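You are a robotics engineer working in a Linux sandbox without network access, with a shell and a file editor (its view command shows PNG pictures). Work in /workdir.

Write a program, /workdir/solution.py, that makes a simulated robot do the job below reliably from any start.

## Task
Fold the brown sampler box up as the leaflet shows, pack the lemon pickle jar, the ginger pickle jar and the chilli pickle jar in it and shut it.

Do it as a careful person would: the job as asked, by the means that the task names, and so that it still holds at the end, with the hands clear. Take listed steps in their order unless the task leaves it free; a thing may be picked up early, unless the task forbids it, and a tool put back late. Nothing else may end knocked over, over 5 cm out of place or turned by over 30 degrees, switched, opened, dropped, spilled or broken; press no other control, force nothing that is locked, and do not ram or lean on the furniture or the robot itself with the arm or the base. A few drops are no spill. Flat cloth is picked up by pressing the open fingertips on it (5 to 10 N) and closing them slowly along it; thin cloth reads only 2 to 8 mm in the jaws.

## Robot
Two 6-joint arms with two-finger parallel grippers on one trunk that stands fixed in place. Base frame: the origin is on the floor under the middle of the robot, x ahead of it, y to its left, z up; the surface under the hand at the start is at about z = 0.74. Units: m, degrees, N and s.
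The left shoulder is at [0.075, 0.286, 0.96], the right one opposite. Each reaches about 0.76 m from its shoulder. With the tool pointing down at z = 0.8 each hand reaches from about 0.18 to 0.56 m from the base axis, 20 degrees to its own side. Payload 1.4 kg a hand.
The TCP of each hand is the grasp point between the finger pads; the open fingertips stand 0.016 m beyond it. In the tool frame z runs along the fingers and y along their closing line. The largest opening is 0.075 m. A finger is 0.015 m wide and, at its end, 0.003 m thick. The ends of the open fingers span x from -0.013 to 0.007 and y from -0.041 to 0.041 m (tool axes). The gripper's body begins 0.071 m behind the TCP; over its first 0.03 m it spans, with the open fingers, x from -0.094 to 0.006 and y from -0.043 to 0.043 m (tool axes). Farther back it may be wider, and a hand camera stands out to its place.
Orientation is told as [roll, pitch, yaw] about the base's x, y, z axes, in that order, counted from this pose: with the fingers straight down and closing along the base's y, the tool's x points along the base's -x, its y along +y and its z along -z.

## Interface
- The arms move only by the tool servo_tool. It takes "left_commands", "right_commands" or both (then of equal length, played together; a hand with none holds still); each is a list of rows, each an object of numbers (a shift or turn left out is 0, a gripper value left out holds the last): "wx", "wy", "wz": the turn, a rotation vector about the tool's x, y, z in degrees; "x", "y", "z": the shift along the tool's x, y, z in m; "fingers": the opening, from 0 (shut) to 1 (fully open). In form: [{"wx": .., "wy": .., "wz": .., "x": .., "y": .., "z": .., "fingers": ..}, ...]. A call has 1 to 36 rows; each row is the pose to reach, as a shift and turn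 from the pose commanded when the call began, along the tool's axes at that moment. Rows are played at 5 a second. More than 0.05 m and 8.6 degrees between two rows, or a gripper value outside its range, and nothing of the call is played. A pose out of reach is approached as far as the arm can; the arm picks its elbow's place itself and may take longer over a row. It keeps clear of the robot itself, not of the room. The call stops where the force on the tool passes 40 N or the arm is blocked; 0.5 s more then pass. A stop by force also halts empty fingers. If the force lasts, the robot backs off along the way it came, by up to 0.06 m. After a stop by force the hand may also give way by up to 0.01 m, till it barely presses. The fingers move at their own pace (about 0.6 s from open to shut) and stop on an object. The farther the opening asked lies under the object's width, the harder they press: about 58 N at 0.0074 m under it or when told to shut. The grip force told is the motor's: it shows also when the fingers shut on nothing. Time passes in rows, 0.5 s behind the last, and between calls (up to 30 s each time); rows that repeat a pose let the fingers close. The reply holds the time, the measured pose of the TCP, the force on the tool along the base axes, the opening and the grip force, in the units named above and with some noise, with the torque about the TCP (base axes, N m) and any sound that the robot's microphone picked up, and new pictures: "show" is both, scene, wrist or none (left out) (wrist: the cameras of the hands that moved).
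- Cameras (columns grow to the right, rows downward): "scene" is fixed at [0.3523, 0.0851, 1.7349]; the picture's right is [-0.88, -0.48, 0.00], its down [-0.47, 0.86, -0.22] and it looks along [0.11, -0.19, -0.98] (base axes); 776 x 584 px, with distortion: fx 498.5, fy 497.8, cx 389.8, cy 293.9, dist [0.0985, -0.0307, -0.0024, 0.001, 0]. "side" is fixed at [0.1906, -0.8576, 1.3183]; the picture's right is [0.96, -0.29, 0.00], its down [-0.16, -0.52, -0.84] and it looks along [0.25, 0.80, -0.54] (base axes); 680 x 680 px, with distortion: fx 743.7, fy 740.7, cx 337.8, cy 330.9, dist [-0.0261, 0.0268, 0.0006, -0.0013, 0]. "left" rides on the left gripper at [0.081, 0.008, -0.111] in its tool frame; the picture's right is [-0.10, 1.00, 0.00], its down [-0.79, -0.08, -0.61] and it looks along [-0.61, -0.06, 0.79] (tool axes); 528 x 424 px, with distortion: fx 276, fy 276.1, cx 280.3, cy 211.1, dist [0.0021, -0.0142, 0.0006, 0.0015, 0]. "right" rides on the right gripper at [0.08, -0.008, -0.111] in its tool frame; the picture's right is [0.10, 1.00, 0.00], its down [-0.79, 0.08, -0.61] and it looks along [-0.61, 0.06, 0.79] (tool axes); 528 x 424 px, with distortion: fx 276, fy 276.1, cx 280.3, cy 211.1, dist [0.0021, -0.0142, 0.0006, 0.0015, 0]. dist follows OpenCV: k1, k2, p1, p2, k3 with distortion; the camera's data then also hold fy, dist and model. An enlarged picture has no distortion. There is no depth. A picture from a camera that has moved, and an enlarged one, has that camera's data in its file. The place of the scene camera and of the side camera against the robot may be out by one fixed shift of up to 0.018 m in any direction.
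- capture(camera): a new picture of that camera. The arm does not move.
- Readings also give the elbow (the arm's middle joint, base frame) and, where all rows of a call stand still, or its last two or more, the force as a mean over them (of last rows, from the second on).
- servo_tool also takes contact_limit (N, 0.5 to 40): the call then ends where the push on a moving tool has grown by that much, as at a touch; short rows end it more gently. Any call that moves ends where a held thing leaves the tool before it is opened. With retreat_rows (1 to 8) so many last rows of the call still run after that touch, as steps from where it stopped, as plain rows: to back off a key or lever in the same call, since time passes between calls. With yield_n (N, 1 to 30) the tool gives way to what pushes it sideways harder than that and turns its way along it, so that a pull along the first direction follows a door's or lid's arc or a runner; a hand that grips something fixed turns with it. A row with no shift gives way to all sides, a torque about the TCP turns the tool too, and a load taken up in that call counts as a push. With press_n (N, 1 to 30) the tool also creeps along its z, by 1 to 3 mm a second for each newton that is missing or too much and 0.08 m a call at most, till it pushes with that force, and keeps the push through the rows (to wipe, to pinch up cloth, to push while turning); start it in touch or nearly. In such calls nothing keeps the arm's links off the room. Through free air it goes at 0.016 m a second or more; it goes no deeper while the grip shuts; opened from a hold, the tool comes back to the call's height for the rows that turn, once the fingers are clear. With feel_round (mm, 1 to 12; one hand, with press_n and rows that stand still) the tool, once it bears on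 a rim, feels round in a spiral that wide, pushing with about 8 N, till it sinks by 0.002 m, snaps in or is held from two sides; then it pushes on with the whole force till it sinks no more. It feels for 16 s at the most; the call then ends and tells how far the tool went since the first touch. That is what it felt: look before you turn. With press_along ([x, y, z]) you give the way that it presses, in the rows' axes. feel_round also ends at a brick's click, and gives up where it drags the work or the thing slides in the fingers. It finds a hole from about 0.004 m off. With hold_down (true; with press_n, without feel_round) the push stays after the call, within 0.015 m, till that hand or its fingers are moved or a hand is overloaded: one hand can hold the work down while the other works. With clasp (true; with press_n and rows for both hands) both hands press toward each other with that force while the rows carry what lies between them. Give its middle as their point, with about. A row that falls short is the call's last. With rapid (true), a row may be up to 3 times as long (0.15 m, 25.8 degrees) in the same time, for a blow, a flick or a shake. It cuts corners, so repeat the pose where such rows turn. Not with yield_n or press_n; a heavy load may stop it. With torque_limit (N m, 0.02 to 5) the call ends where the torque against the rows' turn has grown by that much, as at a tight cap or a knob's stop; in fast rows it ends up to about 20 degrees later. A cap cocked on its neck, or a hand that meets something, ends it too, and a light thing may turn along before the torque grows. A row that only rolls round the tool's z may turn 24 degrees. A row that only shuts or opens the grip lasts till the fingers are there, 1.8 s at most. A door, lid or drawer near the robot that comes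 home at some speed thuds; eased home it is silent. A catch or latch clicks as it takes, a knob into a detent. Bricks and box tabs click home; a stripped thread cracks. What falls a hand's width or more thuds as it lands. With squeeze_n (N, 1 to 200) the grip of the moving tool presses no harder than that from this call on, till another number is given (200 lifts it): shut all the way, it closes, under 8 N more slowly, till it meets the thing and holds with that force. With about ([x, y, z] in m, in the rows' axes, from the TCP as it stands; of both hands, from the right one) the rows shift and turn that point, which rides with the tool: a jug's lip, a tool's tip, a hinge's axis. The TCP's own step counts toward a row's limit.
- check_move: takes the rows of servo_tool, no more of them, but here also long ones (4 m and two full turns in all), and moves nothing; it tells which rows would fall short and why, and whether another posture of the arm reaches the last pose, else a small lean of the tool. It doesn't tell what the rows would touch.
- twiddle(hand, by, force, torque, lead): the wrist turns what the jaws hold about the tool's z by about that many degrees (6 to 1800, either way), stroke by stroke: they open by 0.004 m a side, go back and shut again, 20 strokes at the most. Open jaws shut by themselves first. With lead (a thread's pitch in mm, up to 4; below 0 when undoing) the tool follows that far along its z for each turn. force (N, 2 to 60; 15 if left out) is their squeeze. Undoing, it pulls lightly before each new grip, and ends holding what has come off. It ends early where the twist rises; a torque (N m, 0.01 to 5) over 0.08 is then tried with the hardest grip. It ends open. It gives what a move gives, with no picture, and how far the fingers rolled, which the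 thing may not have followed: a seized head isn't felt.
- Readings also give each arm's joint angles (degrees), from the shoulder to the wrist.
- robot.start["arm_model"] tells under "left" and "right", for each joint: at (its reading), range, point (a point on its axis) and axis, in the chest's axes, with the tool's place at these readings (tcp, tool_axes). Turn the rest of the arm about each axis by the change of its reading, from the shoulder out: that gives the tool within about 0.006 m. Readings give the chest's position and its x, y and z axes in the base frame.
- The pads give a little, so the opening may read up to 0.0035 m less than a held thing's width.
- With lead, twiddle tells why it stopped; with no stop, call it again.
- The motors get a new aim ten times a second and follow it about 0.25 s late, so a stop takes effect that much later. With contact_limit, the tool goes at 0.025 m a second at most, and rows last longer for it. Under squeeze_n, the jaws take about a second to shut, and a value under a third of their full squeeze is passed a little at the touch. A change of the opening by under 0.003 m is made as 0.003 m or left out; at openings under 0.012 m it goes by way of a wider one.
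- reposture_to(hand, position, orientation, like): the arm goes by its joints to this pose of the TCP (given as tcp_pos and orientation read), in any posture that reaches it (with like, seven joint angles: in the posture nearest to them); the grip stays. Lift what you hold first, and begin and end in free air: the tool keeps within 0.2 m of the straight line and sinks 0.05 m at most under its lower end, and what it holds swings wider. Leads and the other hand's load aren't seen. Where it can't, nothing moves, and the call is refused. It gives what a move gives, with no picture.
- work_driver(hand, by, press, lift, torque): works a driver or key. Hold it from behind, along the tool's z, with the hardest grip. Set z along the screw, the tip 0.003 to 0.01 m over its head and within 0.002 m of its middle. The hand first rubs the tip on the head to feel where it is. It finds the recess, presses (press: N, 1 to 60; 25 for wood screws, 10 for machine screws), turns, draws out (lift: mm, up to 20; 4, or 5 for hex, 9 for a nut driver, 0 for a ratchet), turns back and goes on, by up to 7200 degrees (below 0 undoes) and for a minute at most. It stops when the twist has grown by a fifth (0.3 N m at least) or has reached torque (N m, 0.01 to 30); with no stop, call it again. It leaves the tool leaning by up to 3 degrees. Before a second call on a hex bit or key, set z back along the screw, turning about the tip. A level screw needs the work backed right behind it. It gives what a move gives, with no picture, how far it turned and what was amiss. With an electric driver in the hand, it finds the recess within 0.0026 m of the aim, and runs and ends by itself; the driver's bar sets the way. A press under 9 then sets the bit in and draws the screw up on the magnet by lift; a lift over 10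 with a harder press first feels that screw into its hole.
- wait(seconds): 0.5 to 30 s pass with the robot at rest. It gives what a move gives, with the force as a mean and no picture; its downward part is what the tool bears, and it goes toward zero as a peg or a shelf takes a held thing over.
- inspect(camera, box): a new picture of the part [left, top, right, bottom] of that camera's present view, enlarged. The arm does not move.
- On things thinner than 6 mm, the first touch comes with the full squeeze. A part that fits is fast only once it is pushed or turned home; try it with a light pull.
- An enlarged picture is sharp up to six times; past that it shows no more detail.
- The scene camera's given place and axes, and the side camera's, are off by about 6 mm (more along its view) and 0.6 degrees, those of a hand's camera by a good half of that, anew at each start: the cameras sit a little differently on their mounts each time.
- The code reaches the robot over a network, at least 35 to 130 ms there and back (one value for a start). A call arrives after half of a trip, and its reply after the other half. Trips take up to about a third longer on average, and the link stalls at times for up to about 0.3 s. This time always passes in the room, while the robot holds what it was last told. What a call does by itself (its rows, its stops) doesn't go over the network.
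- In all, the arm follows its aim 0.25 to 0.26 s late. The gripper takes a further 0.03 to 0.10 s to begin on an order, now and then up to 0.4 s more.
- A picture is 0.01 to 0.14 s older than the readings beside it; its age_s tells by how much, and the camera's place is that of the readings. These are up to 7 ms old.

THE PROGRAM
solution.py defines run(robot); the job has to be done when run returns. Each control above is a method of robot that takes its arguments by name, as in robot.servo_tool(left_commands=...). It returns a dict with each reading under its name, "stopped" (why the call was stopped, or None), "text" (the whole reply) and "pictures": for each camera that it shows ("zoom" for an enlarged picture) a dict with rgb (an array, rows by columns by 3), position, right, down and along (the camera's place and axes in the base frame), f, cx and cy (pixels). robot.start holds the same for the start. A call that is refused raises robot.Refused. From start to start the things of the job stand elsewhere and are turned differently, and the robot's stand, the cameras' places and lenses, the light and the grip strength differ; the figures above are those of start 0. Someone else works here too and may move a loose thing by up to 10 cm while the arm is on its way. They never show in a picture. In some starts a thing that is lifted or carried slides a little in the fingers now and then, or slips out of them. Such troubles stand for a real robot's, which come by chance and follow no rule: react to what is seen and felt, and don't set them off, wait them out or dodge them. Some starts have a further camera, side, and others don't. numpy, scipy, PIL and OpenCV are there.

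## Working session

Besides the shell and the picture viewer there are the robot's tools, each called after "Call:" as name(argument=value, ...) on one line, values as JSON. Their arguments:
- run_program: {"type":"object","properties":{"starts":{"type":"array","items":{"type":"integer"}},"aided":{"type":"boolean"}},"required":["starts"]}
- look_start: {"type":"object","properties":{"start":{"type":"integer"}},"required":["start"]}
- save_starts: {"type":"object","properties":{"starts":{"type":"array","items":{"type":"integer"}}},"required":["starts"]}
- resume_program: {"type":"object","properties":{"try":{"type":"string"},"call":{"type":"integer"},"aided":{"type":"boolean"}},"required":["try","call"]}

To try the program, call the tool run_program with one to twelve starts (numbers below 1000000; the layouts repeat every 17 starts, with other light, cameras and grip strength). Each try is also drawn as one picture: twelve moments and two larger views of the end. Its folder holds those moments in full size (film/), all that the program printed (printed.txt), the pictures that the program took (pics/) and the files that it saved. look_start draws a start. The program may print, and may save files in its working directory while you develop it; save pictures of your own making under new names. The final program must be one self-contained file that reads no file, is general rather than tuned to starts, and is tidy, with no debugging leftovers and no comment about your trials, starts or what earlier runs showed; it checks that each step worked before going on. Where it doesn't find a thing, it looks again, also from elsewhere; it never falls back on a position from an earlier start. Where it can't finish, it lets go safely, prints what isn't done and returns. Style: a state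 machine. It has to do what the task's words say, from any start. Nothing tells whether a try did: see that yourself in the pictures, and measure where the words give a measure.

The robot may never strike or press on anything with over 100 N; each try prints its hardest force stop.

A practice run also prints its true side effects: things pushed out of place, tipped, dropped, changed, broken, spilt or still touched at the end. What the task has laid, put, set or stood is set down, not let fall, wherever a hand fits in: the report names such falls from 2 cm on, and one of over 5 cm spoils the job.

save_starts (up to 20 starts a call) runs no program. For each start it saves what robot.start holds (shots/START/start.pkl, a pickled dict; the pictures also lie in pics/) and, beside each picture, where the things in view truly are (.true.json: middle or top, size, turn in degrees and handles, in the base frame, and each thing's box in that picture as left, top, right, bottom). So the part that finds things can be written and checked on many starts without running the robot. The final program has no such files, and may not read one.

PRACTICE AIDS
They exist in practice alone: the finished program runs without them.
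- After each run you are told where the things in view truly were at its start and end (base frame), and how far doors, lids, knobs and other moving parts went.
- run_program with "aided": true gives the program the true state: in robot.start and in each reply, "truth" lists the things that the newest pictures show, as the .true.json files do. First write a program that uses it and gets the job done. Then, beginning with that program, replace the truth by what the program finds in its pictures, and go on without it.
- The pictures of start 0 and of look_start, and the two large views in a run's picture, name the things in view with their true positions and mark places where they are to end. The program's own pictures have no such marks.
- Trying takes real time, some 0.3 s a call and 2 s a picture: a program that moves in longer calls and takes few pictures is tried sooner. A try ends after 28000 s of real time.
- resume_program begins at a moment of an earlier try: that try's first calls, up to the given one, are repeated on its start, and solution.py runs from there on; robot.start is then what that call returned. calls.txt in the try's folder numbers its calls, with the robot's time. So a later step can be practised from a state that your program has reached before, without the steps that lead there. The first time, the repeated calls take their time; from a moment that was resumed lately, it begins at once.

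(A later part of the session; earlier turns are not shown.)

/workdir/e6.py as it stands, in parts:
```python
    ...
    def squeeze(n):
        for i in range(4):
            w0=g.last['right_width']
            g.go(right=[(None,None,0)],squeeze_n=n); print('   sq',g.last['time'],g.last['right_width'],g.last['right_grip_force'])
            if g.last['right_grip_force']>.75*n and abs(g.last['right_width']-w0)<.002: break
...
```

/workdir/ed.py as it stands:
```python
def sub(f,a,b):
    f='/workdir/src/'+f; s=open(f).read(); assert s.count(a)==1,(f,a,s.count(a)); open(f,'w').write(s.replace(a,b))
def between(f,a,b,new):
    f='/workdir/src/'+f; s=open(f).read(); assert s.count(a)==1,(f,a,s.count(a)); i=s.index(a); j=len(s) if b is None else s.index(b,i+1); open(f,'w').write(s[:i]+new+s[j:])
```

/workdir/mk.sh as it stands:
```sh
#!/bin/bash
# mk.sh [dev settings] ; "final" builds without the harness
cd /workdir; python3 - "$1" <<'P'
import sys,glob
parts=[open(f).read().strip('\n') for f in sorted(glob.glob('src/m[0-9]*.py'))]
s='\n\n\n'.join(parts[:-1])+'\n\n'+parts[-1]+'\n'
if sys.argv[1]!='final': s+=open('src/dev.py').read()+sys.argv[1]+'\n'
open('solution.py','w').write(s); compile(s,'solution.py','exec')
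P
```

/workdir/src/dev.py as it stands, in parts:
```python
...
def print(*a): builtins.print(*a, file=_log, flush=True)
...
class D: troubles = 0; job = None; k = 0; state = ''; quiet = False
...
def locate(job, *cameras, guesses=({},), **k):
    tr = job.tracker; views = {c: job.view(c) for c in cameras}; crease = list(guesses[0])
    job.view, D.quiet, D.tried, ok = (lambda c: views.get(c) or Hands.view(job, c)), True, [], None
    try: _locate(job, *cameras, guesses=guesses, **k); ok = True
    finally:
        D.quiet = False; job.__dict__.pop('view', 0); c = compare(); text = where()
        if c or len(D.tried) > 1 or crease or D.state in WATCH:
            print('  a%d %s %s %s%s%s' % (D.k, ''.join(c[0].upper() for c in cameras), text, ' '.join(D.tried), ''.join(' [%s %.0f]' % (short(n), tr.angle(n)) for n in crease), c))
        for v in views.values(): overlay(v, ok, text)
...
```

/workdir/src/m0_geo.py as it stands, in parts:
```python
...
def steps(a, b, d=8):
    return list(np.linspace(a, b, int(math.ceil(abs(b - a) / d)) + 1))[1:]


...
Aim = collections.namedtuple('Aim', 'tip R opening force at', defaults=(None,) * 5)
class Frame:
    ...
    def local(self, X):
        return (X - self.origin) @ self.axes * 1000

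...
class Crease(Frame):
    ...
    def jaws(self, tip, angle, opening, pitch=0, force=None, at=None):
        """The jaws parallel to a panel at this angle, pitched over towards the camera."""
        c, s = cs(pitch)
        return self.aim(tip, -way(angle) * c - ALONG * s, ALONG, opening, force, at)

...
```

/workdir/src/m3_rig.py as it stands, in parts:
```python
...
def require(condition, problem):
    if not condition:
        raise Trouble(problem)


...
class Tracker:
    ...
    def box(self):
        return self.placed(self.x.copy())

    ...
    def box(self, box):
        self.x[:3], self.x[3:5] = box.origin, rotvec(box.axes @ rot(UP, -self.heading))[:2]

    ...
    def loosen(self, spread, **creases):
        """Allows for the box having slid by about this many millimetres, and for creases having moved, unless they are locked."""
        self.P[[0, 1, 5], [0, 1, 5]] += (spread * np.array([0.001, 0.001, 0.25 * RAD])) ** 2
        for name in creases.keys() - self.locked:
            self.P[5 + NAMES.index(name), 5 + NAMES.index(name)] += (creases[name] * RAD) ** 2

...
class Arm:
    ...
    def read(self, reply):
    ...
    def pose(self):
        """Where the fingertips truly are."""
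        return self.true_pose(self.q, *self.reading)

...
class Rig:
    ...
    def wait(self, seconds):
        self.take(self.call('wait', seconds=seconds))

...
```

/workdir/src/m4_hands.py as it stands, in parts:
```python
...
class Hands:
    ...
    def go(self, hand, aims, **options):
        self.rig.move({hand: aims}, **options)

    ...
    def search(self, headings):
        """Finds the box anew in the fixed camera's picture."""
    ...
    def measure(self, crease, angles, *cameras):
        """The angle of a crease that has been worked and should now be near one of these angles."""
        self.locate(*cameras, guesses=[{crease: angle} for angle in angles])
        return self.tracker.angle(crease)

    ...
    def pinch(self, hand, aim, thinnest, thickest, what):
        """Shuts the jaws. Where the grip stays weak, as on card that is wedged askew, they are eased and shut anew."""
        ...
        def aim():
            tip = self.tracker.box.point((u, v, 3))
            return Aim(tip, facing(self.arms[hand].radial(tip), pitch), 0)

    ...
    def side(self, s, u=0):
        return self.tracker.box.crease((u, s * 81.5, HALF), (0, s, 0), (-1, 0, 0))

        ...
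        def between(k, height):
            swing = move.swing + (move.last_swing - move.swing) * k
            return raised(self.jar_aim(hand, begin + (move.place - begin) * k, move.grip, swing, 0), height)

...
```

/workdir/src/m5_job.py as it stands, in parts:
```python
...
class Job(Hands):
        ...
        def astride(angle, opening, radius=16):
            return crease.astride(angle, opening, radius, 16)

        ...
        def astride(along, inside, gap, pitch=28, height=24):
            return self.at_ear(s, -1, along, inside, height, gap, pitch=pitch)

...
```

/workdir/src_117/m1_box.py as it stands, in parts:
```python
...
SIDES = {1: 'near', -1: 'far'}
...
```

View /workdir/v/a.png

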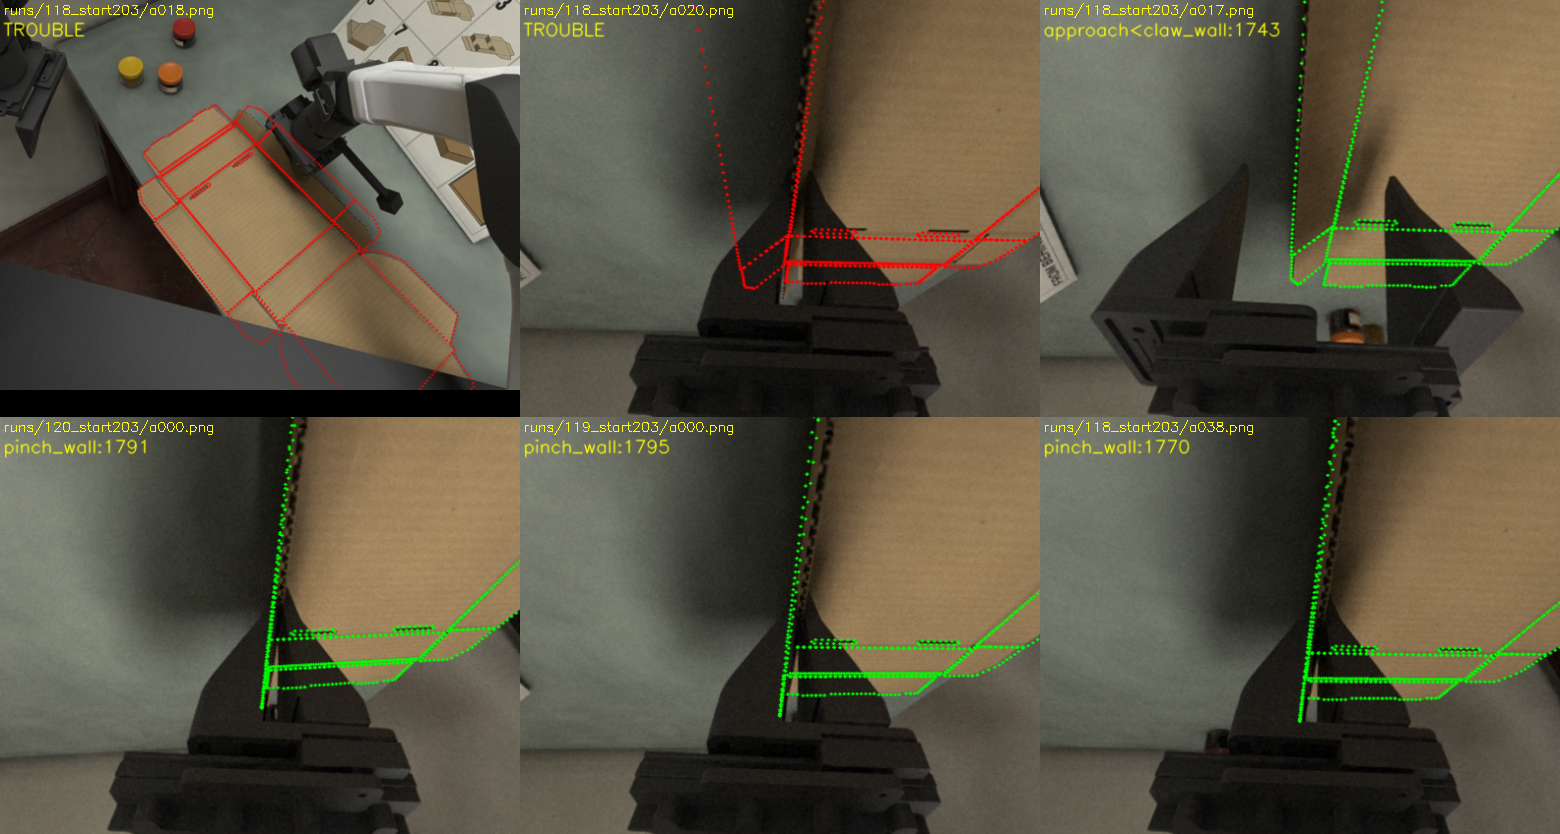

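```bash
cd /workdir && for r in 118_start203 118_start187 118_start194; do grep " claw_wall" runs/$r/trace.txt | head -16 | cut -c1-90; echo; done
```

```text
35 claw_wall:1747 r tip[   0. -103.   -1.] F[-5.  3.  6.] |8| w74.9 g0
36 claw_wall:1750 r tip[   0. -104.   -4.] F[ 4. -1. 19.] |19| w50.2 g1
37 claw_wall:1752 r tip[   0. -104.   -4.] F[ 4. -3. 19.] |20| w50.2 g2
38 claw_wall:1754 r tip[   0. -105.   -4.] F[ 1. -1. 18.] |18| w41.9 g12
39 claw_wall:1756 r tip[  0. -95.  18.] F[-1.  8. 28.] |29| w41.3 g24
40 claw_wall:1757 r tip[  -0. -104.   41.] F[ 6. -1. -2.] |6| w73.8 g0
44 claw_wall:1747 r tip[   0. -103.   -1.] F[-2. -0.  5.] |5| w73.8 g0
45 claw_wall:1750 r tip[  -1. -102.   -3.] F[-1. -0. 14.] |14| w49.1 g1
46 claw_wall:1752 r tip[  -1. -102.   -3.] F[-0. -0. 14.] |15| w49.1 g1
47 claw_wall:1754 r tip[  -1. -102.   -2.] F[ 4. -4. 16.] |17| w39.3 g15
48 claw_wall:1756 r tip[ -0. -92.  16.] F[ 0.  8. 23.] |24| w37.7 g23
49 claw_wall:1757 r tip[   0. -105.   44.] F[ 2.  0. -0.] |2| w73.8 g0
128 claw_wall:1747 r tip[-50. 106.   1.] F[ 4. -1.  9.] |10| w73.1 g0
129 claw_wall:1750 r tip[-52. 108.   0.] F[ 4.  3. 18.] |19| w51.2 g8
130 claw_wall:1752 r tip[-52. 108.  -0.] F[ 3.  4. 18.] |18| w51.2 g7
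131 claw_wall:1754 r tip[-54. 110.   0.] F[ 2.  4. 19.] |19| w43.2 g15

35 claw_wall:1747 r tip[   1. -105.    2.] F[-1.  1. 10.] |11| w74.9 g0
36 claw_wall:1750 r tip[   2. -106.   -0.] F[ 0. -1. 22.] |22| w49.8 g3
37 claw_wall:1752 r tip[   2. -106.   -0.] F[ 1. -3. 22.] |22| w49.8 g2
38 claw_wall:1754 r tip[   2. -107.   -0.] F[ 0. -3. 22.] |22| w45.2 g22
39 claw_wall:1756 r tip[ -0. -95.  20.] F[-3.  7. 27.] |28| w44.8 g21
40 claw_wall:1757 r tip[   1. -105.   44.] F[ 1. -1. -2.] |2| w73.3 g0
44 claw_wall:1747 r tip[  -0. -106.    3.] F[-2.  2. 14.] |15| w73.3 g0
45 claw_wall:1750 r tip[   1. -105.    1.] F[-1.  1. 19.] |19| w49.4 g0
46 claw_wall:1752 r tip[   1. -105.    1.] F[-0.  0. 19.] |19| w49.4 g0
48 claw_wall:1754 r tip[   1. -104.    2.] F[ 0. -2. 22.] |22| w39.9 g22
49 claw_wall:1756 r tip[ -1. -94.  19.] F[-3.  6. 22.] |24| w37.2 g19
50 claw_wall:1757 r tip[   0. -102.   41.] F[ 2. -2. -1.] |3| w73.7 g0
70 claw_wall:1747 r tip[-50. 105.   3.] F[ 0. -2. 15.] |15| w73.3 g0
71 claw_wall:1750 r tip[-49. 106.   2.] F[-3. -0. 20.] |20| w50.5 g7
72 claw_wall:1752 r tip[-49. 106.   2.] F[-3.  1. 19.] |20| w50.5 g7
73 claw_wall:1754 r tip[-50. 107.   2.] F[ 1.  4. 22.] |22| w47.1 g22

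45 claw_wall:1747 r tip[ -24. -105.    1.] F[1. 1. 9.] |9| w74.9 g0
46 claw_wall:1750 r tip[ -24. -106.   -1.] F[-3. -2. 20.] |20| w51.2 g8
47 claw_wall:1752 r tip[ -24. -106.   -1.] F[-3. -0. 19.] |19| w51.2 g7
48 claw_wall:1754 r tip[ -24. -108.   -1.] F[ 1. -3. 21.] |21| w45.5 g23
49 claw_wall:1756 r tip[-25. -96.  18.] F[-3.  5. 28.] |29| w45.0 g19
50 claw_wall:1757 r tip[ -26. -104.   42.] F[ 2. -1. -1.] |3| w73.8 g0
54 claw_wall:1747 r tip[ -23. -104.    0.] F[-0.  1.  7.] |7| w73.6 g0
55 claw_wall:1750 r tip[ -23. -104.   -1.] F[ 2.  1. 19.] |20| w50.2 g4
56 claw_wall:1752 r tip[ -23. -104.   -1.] F[ 2.  0. 18.] |18| w50.2 g3
57 claw_wall:1754 r tip[ -22. -104.   -0.] F[ 2. -2. 19.] |19| w39.8 g22
58 claw_wall:1756 r tip[-23. -93.  17.] F[-4.  5. 22.] |23| w37.7 g21
59 claw_wall:1757 r tip[ -25. -104.   44.] F[ 5. -1. -1.] |6| w73.6 g0
80 claw_wall:1747 r tip[-50. 106.   3.] F[-1. -2. 15.] |15| w72.8 g0
81 claw_wall:1750 r tip[-50. 107.   2.] F[ 1.  2. 26.] |26| w49.9 g5
82 claw_wall:1752 r tip[-50. 107.   2.] F[ 2.  3. 24.] |25| w49.9 g5
83 claw_wall:1754 r tip[-50. 107.   2.] F[-1.  3. 22.] |23| w49.1 g20
```

```bash
cd /workdir && python3 - <<'E'
import glob,re,collections
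rows=[]
for f in sorted(glob.glob('runs/1[01]*_start*/trace.txt')):
    L=open(f).read().split('\n'); lev=None
    for i,l in enumerate(L):
        m=re.search(r'tip\[\s*(-?\d+)\.\s+(-?\d+)\.\s+(-?\d+)\.\] F\[\s*(-?\d+)\.\s+(-?\d+)\.\s+(-?\d+)\.\].*w([\d.]+) g(\d+)',l)
        if not m: continue
        v=list(map(float,m.groups()))
        if ' claw_wall' in l and v[6]>70 and v[2]<10: lev=v[2]
        if 'pinch<pinch_wall' in l and 'pinch<pinch_wall' not in L[i-1]:
            s=int(f.split('start')[1].split('/')[0])
            rows.append((f.split('/')[1],s%17,'far' if v[1]<0 else 'near',lev,v[2],v[5],v[6],v[7]))
print(len(rows))
for r in rows:
    if r[5]>5 or r[7]<28 or r[6]>2.8: print(r)
print(collections.Counter(r[3] for r in rows))
E
```

```text
97
('106_start102', 0, 'far', 3.0, 18.0, 2.0, 3.2, 8.0)
('113_start146', 10, 'near', 2.0, 20.0, 6.0, 2.1, 54.0)
('113_start150', 14, 'near', 2.0, 31.0, 27.0, 3.8, 19.0)
('115_start150', 14, 'near', 2.0, 31.0, 20.0, 8.4, 55.0)
('115_start150', 14, 'near', 2.0, 19.0, 7.0, 2.3, 31.0)
('117_start175', 5, 'far', 5.0, 15.0, 1.0, 2.5, 24.0)
('117_start178', 8, 'far', 1.0, 19.0, 7.0, 2.2, 53.0)
('118_start193', 6, 'near', 4.0, 19.0, 9.0, 2.4, 41.0)
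('118_start203', 16, 'far', -1.0, 21.0, 10.0, 7.5, 7.0)
('118_start203', 16, 'far', -1.0, 20.0, 9.0, 7.3, 5.0)
('118_start203', 16, 'near', 2.0, 39.0, 12.0, 4.2, 50.0)
('119_start203', 16, 'far', None, 23.0, 12.0, 2.6, 22.0)
Counter({3.0: 46, 4.0: 23, 2.0: 9, 1.0: 7, 0.0: 4, -1.0: 4, None: 2, 5.0: 2})
```

```bash
cd /workdir && cat > /tmp/p.py <<'E'
exec(open('/workdir/ed.py').read())
between('m4_hands.py', "    def pinch(self, hand, aim", "    def hold_down", """    def pinch(self, hand, aim, thinnest, thickest, what):
        \"\"\"Shuts the jaws. Where the grip stays weak, as on card that they have met askew, they follow it up with a steady squeeze.\"\"\"
        arm = self.arms[hand]
        self.go(hand, [aim._replace(opening=0)] * 4, squeeze_n=200)
        if arm.grip < 30:
            self.go(hand, [Aim(opening=0)] * 8, squeeze_n=40)
        require(thinnest < arm.width < thickest, f'{what} is not in the jaws')

""")
E
python3 /tmp/p.py; ./mk.sh "WATCH={};STOP='side_walls';RECOVER=False"
```

```text
(no output)
```

Call:
resume_program(try="118_start203", call=51, aided=false)

```text
start 203: the program ran to its end; ended at 149 s after 14 calls; force stops 0; side effects: none; picture: runs/121_start203/film.png
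truly, at the start (base frame, m): brown sampler box middle [0.338, -0.038, 0.741], turned 142.0 degrees; lemon pickle jar middle [0.453, 0.157, 0.76], turned 134.0 degrees; brown sampler box inside top [0.337, -0.039, 0.743], turned 142.0 degrees; ginger pickle jar middle [0.55, 0.144, 0.76], turned -141.0 degrees; chilli pickle jar middle [0.661, 0.144, 0.76], turned -177.0 degrees; brown sampler box right front ear middle [0.325, 0.116, 0.741], turned to -0.0 degrees (shut 90.0, open 0.0); brown sampler box inner wall middle [0.441, 0.093, 0.741], turned to 0.0 degrees (shut 90.0, open 0.0); brown sampler box back wall middle [0.269, -0.125, 0.741], turned to -0.0 degrees (shut 90.0, open 0.0); brown sampler box wall top middle [0.424, 0.072, 0.741], turned to -0.0 degrees (shut 90.0, open 0.0); brown sampler box left back ear middle [0.353, -0.19, 0.741], turned to 0.0 degrees (shut 90.0, open 0.0); brown sampler box front wall middle [0.407, 0.05, 0.741], turned to -0.0 degrees (shut 90.0, open 0.0); brown sampler box left side middle [0.421, -0.103, 0.741], turned to 0.0 degrees (shut 90.0, open 0.0); brown sampler box right side middle [0.255, 0.028, 0.741], turned to 0.0 degrees (shut 90.0, open 0.0); brown sampler box lid middle [0.203, -0.208, 0.741], turned to 0.0 degrees (shut 90.0, open 0.0); brown sampler box left lid wing middle [0.277, -0.27, 0.741], turned to 0.0 degrees (shut 90.0, open 0.0); brown sampler box right back ear middle [0.186, -0.059, 0.741], turned to 0.0 degrees (shut 90.0, open 0.0)
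truly, at the end (base frame, m): brown sampler box middle [0.403, -0.127, 0.741], turned 136.0 degrees; lemon pickle jar middle [0.547, 0.216, 0.76], turned 144.0 degrees; brown sampler box inside top [0.402, -0.128, 0.743], turned 136.0 degrees; ginger pickle jar middle [0.55, 0.144, 0.76], turned -141.0 degrees; chilli pickle jar middle [0.661, 0.144, 0.76], turned -177.0 degrees; brown sampler box left side middle [0.463, -0.184, 0.766], turned to 87.0 degrees (shut 90.0, open 0.0); brown sampler box left back ear middle [0.39, -0.267, 0.766], turned to -9.7 degrees (shut 90.0, open 0.0); brown sampler box left front ear middle [0.544, -0.107, 0.766], turned to -9.5 degrees (shut 90.0, open 0.0); brown sampler box back wall middle [0.326, -0.207, 0.742], turned to 0.1 degrees (shut 90.0, open 0.0); brown sampler box front wall middle [0.48, -0.047, 0.742], turned to 0.0 degrees (shut 90.0, open 0.0); leaflet middle [0.597, -0.317, 0.873], turned -144.0 degrees; brown sampler box wall top middle [0.499, -0.027, 0.742], turned to 0.0 degrees (shut 90.0, open 0.0); brown sampler box right side middle [0.326, -0.054, 0.742], turned to 0.6 degrees (shut 90.0, open 0.0); brown sampler box inner wall middle [0.518, -0.007, 0.742], turned to -0.0 degrees (shut 90.0, open 0.0); brown sampler box right back ear middle [0.25, -0.134, 0.742], turned to 0.3 degrees (shut 90.0, open 0.0); brown sampler box left lid wing middle [0.32, -0.353, 0.742], turned to 0.0 degrees (shut 90.0, open 0.0)
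truly, parts that move: brown sampler box right front ear turns from 90 (shut) to 0 (open) degrees: -0 at the start, -0 to 0.2 on the way, 0.2 at the end; brown sampler box inner wall turns from 90 (shut) to 0 (open) degrees: 0 at the start, 0 to 0 on the way, -0 at the end; brown sampler box back wall turns from 90 (shut) to 0 (open) degrees: -0 at the start, -0 to 0.1 on the way, 0.1 at the end; brown sampler box wall top turns from 90 (shut) to 0 (open) degrees: -0 at the start, -0 to -0 on the way, 0 at the end; brown sampler box left back ear turns from 90 (shut) to 0 (open) degrees: 0 at the start, -22.4 to 0.1 on the way, -9.7 at the end; brown sampler box front wall turns from 90 (shut) to 0 (open) degrees: -0 at the start, -0 to 0.2 on the way, 0 at the end; brown sampler box left side turns from 90 (shut) to 0 (open) degrees: 0 at the start, 0 to 145.7 on the way, 87 at the end; brown sampler box right side turns from 90 (shut) to 0 (open) degrees: 0 at the start, 0 to 0.6 on the way, 0.6 at the end
```

```bash
cd /workdir && cat runs/121_start203/log.txt; cat runs/121_start203/trace.txt
```

```text
resumed 0.0 /workdir/runs/120_start203/snap052.pkl
== pinch_wall call 52 t113 cpu1
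   ! pinch_wall:1786 stopped in row 7 (right hand): the held thing left the tool
== bend_wall call 61 t126 cpu3
  a3 RS bend_wall:1806 0:20.1/0.59 15:20.2/0.62 [Fwa 83]
== side_walls call 66 t148 cpu6
END call 66 t148 cpu6
53 pinch_wall:1785 r tip[  -0. -102.    5.] F[0. 0. 0.] |0| w54.9 g0
55 pinch_wall:1786 r tip[ -2. -79.  22.] F[-3. -0.  8.] |9| w8.8 g5
56 pinch<pinch_wall:1787 r tip[ -1. -75.  22.] F[-0. -0. 11.] |11| w2.6 g19
57 pinch<pinch_wall:1787 r tip[ -1. -75.  22.] F[-1.  1. 13.] |14| w2.1 g51
59 carry<pinch_wall:1791 r tip[ -42. -168.   23.] F[0. 1. 4.] |4| w2.1 g51
62 bend_wall:1801 r tip[  7. -69.  17.] F[-3.  1. 12.] |13| w3.4 g51
64 bend_wall:1804 r tip[  2. -92.  81.] F[ 1.  0. -2.] |2| w30.2 g0
```

```bash
cd /workdir && ./mk.sh "WATCH={};STOP='bend_wall';RECOVER=False"
```

```text
(no output)
```

Call:
resume_program(try="118_start203", call=51, aided=false)

```text
start 203: the program ran to its end; ended at 126 s after 9 calls; force stops 0; side effects: sampler left side is still touched; picture: runs/122_start203/film.png
truly, at the start (base frame, m): brown sampler box middle [0.338, -0.038, 0.741], turned 142.0 degrees; lemon pickle jar middle [0.453, 0.157, 0.76], turned 134.0 degrees; brown sampler box inside top [0.337, -0.039, 0.743], turned 142.0 degrees; ginger pickle jar middle [0.55, 0.144, 0.76], turned -141.0 degrees; chilli pickle jar middle [0.661, 0.144, 0.76], turned -177.0 degrees; brown sampler box right front ear middle [0.325, 0.116, 0.741], turned to -0.0 degrees (shut 90.0, open 0.0); brown sampler box inner wall middle [0.441, 0.093, 0.741], turned to 0.0 degrees (shut 90.0, open 0.0); brown sampler box back wall middle [0.269, -0.125, 0.741], turned to -0.0 degrees (shut 90.0, open 0.0); brown sampler box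 wall top middle [0.424, 0.072, 0.741], turned to -0.0 degrees (shut 90.0, open 0.0); brown sampler box left back ear middle [0.353, -0.19, 0.741], turned to 0.0 degrees (shut 90.0, open 0.0); brown sampler box front wall middle [0.407, 0.05, 0.741], turned to -0.0 degrees (shut 90.0, open 0.0); brown sampler box left side middle [0.421, -0.103, 0.741], turned to 0.0 degrees (shut 90.0, open 0.0); brown sampler box right side middle [0.255, 0.028, 0.741], turned to 0.0 degrees (shut 90.0, open 0.0); brown sampler box lid middle [0.203, -0.208, 0.741], turned to 0.0 degrees (shut 90.0, open 0.0); brown sampler box left lid wing middle [0.277, -0.27, 0.741], turned to 0.0 degrees (shut 90.0, open 0.0); brown sampler box right back ear middle [0.186, -0.059, 0.741], turned to 0.0 degrees (shut 90.0, open 0.0)
truly, at the end (base frame, m): brown sampler box middle [0.391, -0.116, 0.741], turned 135.0 degrees; lemon pickle jar middle [0.547, 0.216, 0.76], turned 144.0 degrees; brown sampler box inside top [0.39, -0.117, 0.743], turned 135.0 degrees; ginger pickle jar middle [0.55, 0.144, 0.76], turned -141.0 degrees; chilli pickle jar middle [0.661, 0.144, 0.76], turned -177.0 degrees; brown sampler box left side middle [0.451, -0.175, 0.766], turned to 84.8 degrees (shut 90.0, open 0.0); brown sampler box left back ear middle [0.373, -0.254, 0.766], turned to 0.1 degrees (shut 90.0, open 0.0); brown sampler box left front ear middle [0.53, -0.095, 0.766], turned to 0.0 degrees (shut 90.0, open 0.0); brown sampler box back wall middle [0.313, -0.195, 0.742], turned to 0.0 degrees (shut 90.0, open 0.0); brown sampler box front wall middle [0.47, -0.037, 0.742], turned to 0.3 degrees (shut 90.0, open 0.0); brown sampler box wall top middle [0.489, -0.017, 0.742], turned to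 -0.0 degrees (shut 90.0, open 0.0); brown sampler box inner wall middle [0.508, 0.002, 0.742], turned to -0.0 degrees (shut 90.0, open 0.0); brown sampler box right side middle [0.316, -0.042, 0.742], turned to 0.7 degrees (shut 90.0, open 0.0); leaflet middle [0.597, -0.317, 0.873], turned -144.0 degrees; brown sampler box left lid wing middle [0.304, -0.34, 0.742], turned to 0.0 degrees (shut 90.0, open 0.0); brown sampler box right back ear middle [0.238, -0.12, 0.742], turned to 0.2 degrees (shut 90.0, open 0.0)
truly, parts that move: brown sampler box right front ear turns from 90 (shut) to 0 (open) degrees: -0 at the start, -0 to 0.2 on the way, 0.2 at the end; brown sampler box inner wall turns from 90 (shut) to 0 (open) degrees: 0 at the start, 0 to 0 on the way, -0 at the end; brown sampler box back wall turns from 90 (shut) to 0 (open) degrees: -0 at the start, -0 to 0.1 on the way, 0 at the end; brown sampler box wall top turns from 90 (shut) to 0 (open) degrees: -0 at the start, -0 to -0 on the way, -0 at the end; brown sampler box left back ear turns from 90 (shut) to 0 (open) degrees: 0 at the start, 0 to 0.1 on the way, 0.1 at the end; brown sampler box front wall turns from 90 (shut) to 0 (open) degrees: -0 at the start, -0 to 0.3 on the way, 0.3 at the end; brown sampler box left side turns from 90 (shut) to 0 (open) degrees: 0 at the start, 0 to 84.8 on the way, 84.8 at the end; brown sampler box right side turns from 90 (shut) to 0 (open) degrees: 0 at the start, 0 to 0.7 on the way, 0.7 at the end
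```

```bash
cd /workdir && cat runs/122_start203/log.txt; cat runs/122_start203/trace.txt
```

```text
resumed 0.0 /workdir/runs/121_start203/snap052.pkl
== pinch_wall call 52 t113 cpu1
   ! pinch_wall:1786 stopped in row 7 (right hand): the held thing left the tool
== bend_wall call 61 t126 cpu2
END call 61 t126 cpu2
53 pinch_wall:1785 r tip[  -0. -102.    5.] F[0. 0. 0.] |0| w54.9 g0
55 pinch_wall:1786 r tip[ -2. -79.  22.] F[-3. -0.  8.] |9| w8.8 g5
56 pinch<pinch_wall:1787 r tip[ -2. -74.  22.] F[-1.  0. 11.] |11| w2.6 g20
57 pinch<pinch_wall:1787 r tip[ -2. -74.  22.] F[-5.  2. 11.] |12| w2.1 g51
59 carry<pinch_wall:1791 r tip[ -32. -172.   23.] F[-1.  2.  2.] |3| w2.1 g51
```

```bash
cd /workdir && cat > /tmp/p.py <<'E'
exec(open('/workdir/ed.py').read())
between('m5_job.py', """        def astride(angle, opening, radius=16):""", "        self.tracker.loosen(4)\n        require(self.measure(wall, (76", """        def astride(angle, opening, out=0):
            return crease.astride(angle, opening, radius + out, 16)

        s, tip = self.hook[0], self.arms['right'].pose.tip
        wall, crease = SIDES[s] + ' wall', self.side(s, self.tracker.box.local(tip)[0])
        radius = np.clip(crease.local(tip)[2], 16, 28)
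        self.go('right', [astride(angle, 0) for angle in steps(88, 145)])
        self.rig.wait(15)
        require(self.arms['right'].width > 1, f'the {wall} slipped out of the jaws')
        self.go('right', [astride(angle, 0) for angle in steps(145, 82)] + [astride(82, 30, out) for out in (1, 9, 69)])
""")
E
python3 /tmp/p.py; grep -h "carry<pinch_wall" runs/118_*/trace.txt | head -20; sed -n '/def bend_wall/,/return self.side_walls/p' src/m5_job.py
```

```text
59 carry<pinch_wall:1771 r tip[   3. -116.   17.] F[ 3. -4. -0.] |5| w2.3 g32
101 carry<pinch_wall:1771 r tip[ -5. 109.  19.] F[-5. -1.  2.] |5| w2.3 g36
45 carry<pinch_wall:1771 r tip[-89. -10.  17.] F[ 3. -4. -1.] |5| w2.1 g37
88 carry<pinch_wall:1771 r tip[-11. 106.  20.] F[ 4. -1.  6.] |7| w2.4 g30
77 carry<pinch_wall:1771 r tip[200. 103.  20.] F[-6.  1.  3.] |7| w2.2 g42
110 carry<pinch_wall:1771 r tip[-56. -72.  16.] F[ 1. -3.  2.] |4| w2.3 g36
70 carry<pinch_wall:1771 r tip[ 98. -88.  20.] F[0. 0. 1.] |1| w2.4 g37
104 carry<pinch_wall:1771 r tip[ -6. 115.  20.] F[-0. -1.  4.] |4| w2.4 g41
68 carry<pinch_wall:1771 r tip[   3. -129.   20.] F[ 1. -0. -0.] |1| w2.1 g58
104 carry<pinch_wall:1771 r tip[-13. 112.  20.] F[-4. -1.  2.] |4| w2.3 g36
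78 carry<pinch_wall:1771 r tip[21. 94. 18.] F[-2.  2.  0.] |3| w2.2 g55
108 carry<pinch_wall:1771 r tip[ -47. -208.   19.] F[-3.  2.  3.] |5| w2.3 g36
181 carry<pinch_wall:1771 r tip[-12. 140.  55.] F[ 1. -1. -0.] |1| w1.8 g38
    def bend_wall(self):
        """Bends the pinched wall far enough inward that it stays up."""
        def astride(angle, opening, out=0):
            return crease.astride(angle, opening, radius + out, 16)

        s, tip = self.hook[0], self.arms['right'].pose.tip
        wall, crease = SIDES[s] + ' wall', self.side(s, self.tracker.box.local(tip)[0])
        radius = np.clip(crease.local(tip)[2], 16, 28)
        self.go('right', [astride(angle, 0) for angle in steps(88, 145)])
        self.rig.wait(15)
        require(self.arms['right'].width > 1, f'the {wall} slipped out of the jaws')
        self.go('right', [astride(angle, 0) for angle in steps(145, 82)] + [astride(82, 30, out) for out in (1, 9, 69)])
        self.tracker.loosen(4)
        require(self.measure(wall, (76, 45), 'right', 'scene') > 60, f'the {wall} does not stay up')
        self.done.add(wall)
        return self.side_walls
```

```bash
cd /workdir && sed -i 's/radius = np.clip(crease.local(tip)\[2\], 16, 28)/radius = np.clip(crease.local(tip)[2] - 3, 16, 26)/' src/m5_job.py && python3 - <<'E'
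exec(open('/workdir/ed.py').read())
sub('dev.py', """    job.view, D.quiet, D.tried, ok =""", """    if len(guesses) > 1 and 'ear' in ''.join(n for g in guesses for n in g):
        pickle.dump((tr.state, dict(tr.posture), set(tr.locked), [(v.camera, v.picture.__dict__, v.carrier.__dict__, v.mount, v.modes) for v in views.values()], guesses, k, job.rig.robot.truth), open('case%03d.pkl' % D.k, 'wb'))
    job.view, D.quiet, D.tried, ok =""")
E
./mk.sh "WATCH={};RECOVER=True"; sed -n 1,60p src/m2_see.py | grep -n "self\." | head -20
```

```text
15:        self.f, self.centre = data['f'], np.array([data['cx'], data['cy']])
17:            K = np.array([[self.f, 0, data['cx']], [0, data.get('fy', self.f), data['cy']], [0, 0, 1]])
19:            plain[1, 1] = self.f
21:        self.rgb = rgb
22:        self.position = np.array(data['position'], float)
24:        self.axes = u @ v
26:        self.warmth, self.redness, self.light = g - b + 0.3 * (r - g), r - g, (r + g) / 2
27:        self.hidden = cv2.dilate((rgb.max(2) == 0).astype(np.float32), np.ones((5, 5)))
30:        return X[..., :2] / np.maximum(X[..., 2:], 1e-3) * self.f + self.centre
37:            uv = self.pixels(np.vstack([a[:, 0], cut.reshape(-1, 3)]))
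39:            cv2.fillConvexPoly(self.hidden, hull, 1)
40:            cv2.polylines(self.hidden, [hull], True, 1, 2 * margin + 1)
45:                size = r * self.f * np.linalg.norm(X) / X[2] ** 2
46:                cv2.circle(self.hidden, tuple(np.round(self.pixels(X)).astype(int).tolist()), int(size) + 1, 1, -1)
51:        r, g, b = cv2.GaussianBlur(self.rgb.astype(np.float32), (0, 0), 0.7).transpose(2, 0, 1)
53:        away = np.hypot(self.redness - redness, self.warmth - 0.3 * self.redness - yellowness)
54:        like = ramp(away, 0.55, 0.35) * ramp(r - b, chroma, 1.33 * chroma) * ramp(np.abs(hue - true_hue), 0.19, 0.14) * (self.redness > palest)
55:        like *= ramp(self.light - cv2.dilate(self.light * (like > 0.5), np.ones((31, 31))), -0.65, -0.45)
57:        lid_hue, lid_chroma, lid_light = (cv2.blur(layer * like, (51, 51)) / share for layer in (hue, r - b, self.light))
58:        gloss = ramp(np.abs(hue - lid_hue), 0.14, 0.09) * ramp((r - b) / (lid_chroma + 1), 0.35, 0.5) * ramp(self.light - lid_light, 0, 0.1)
```

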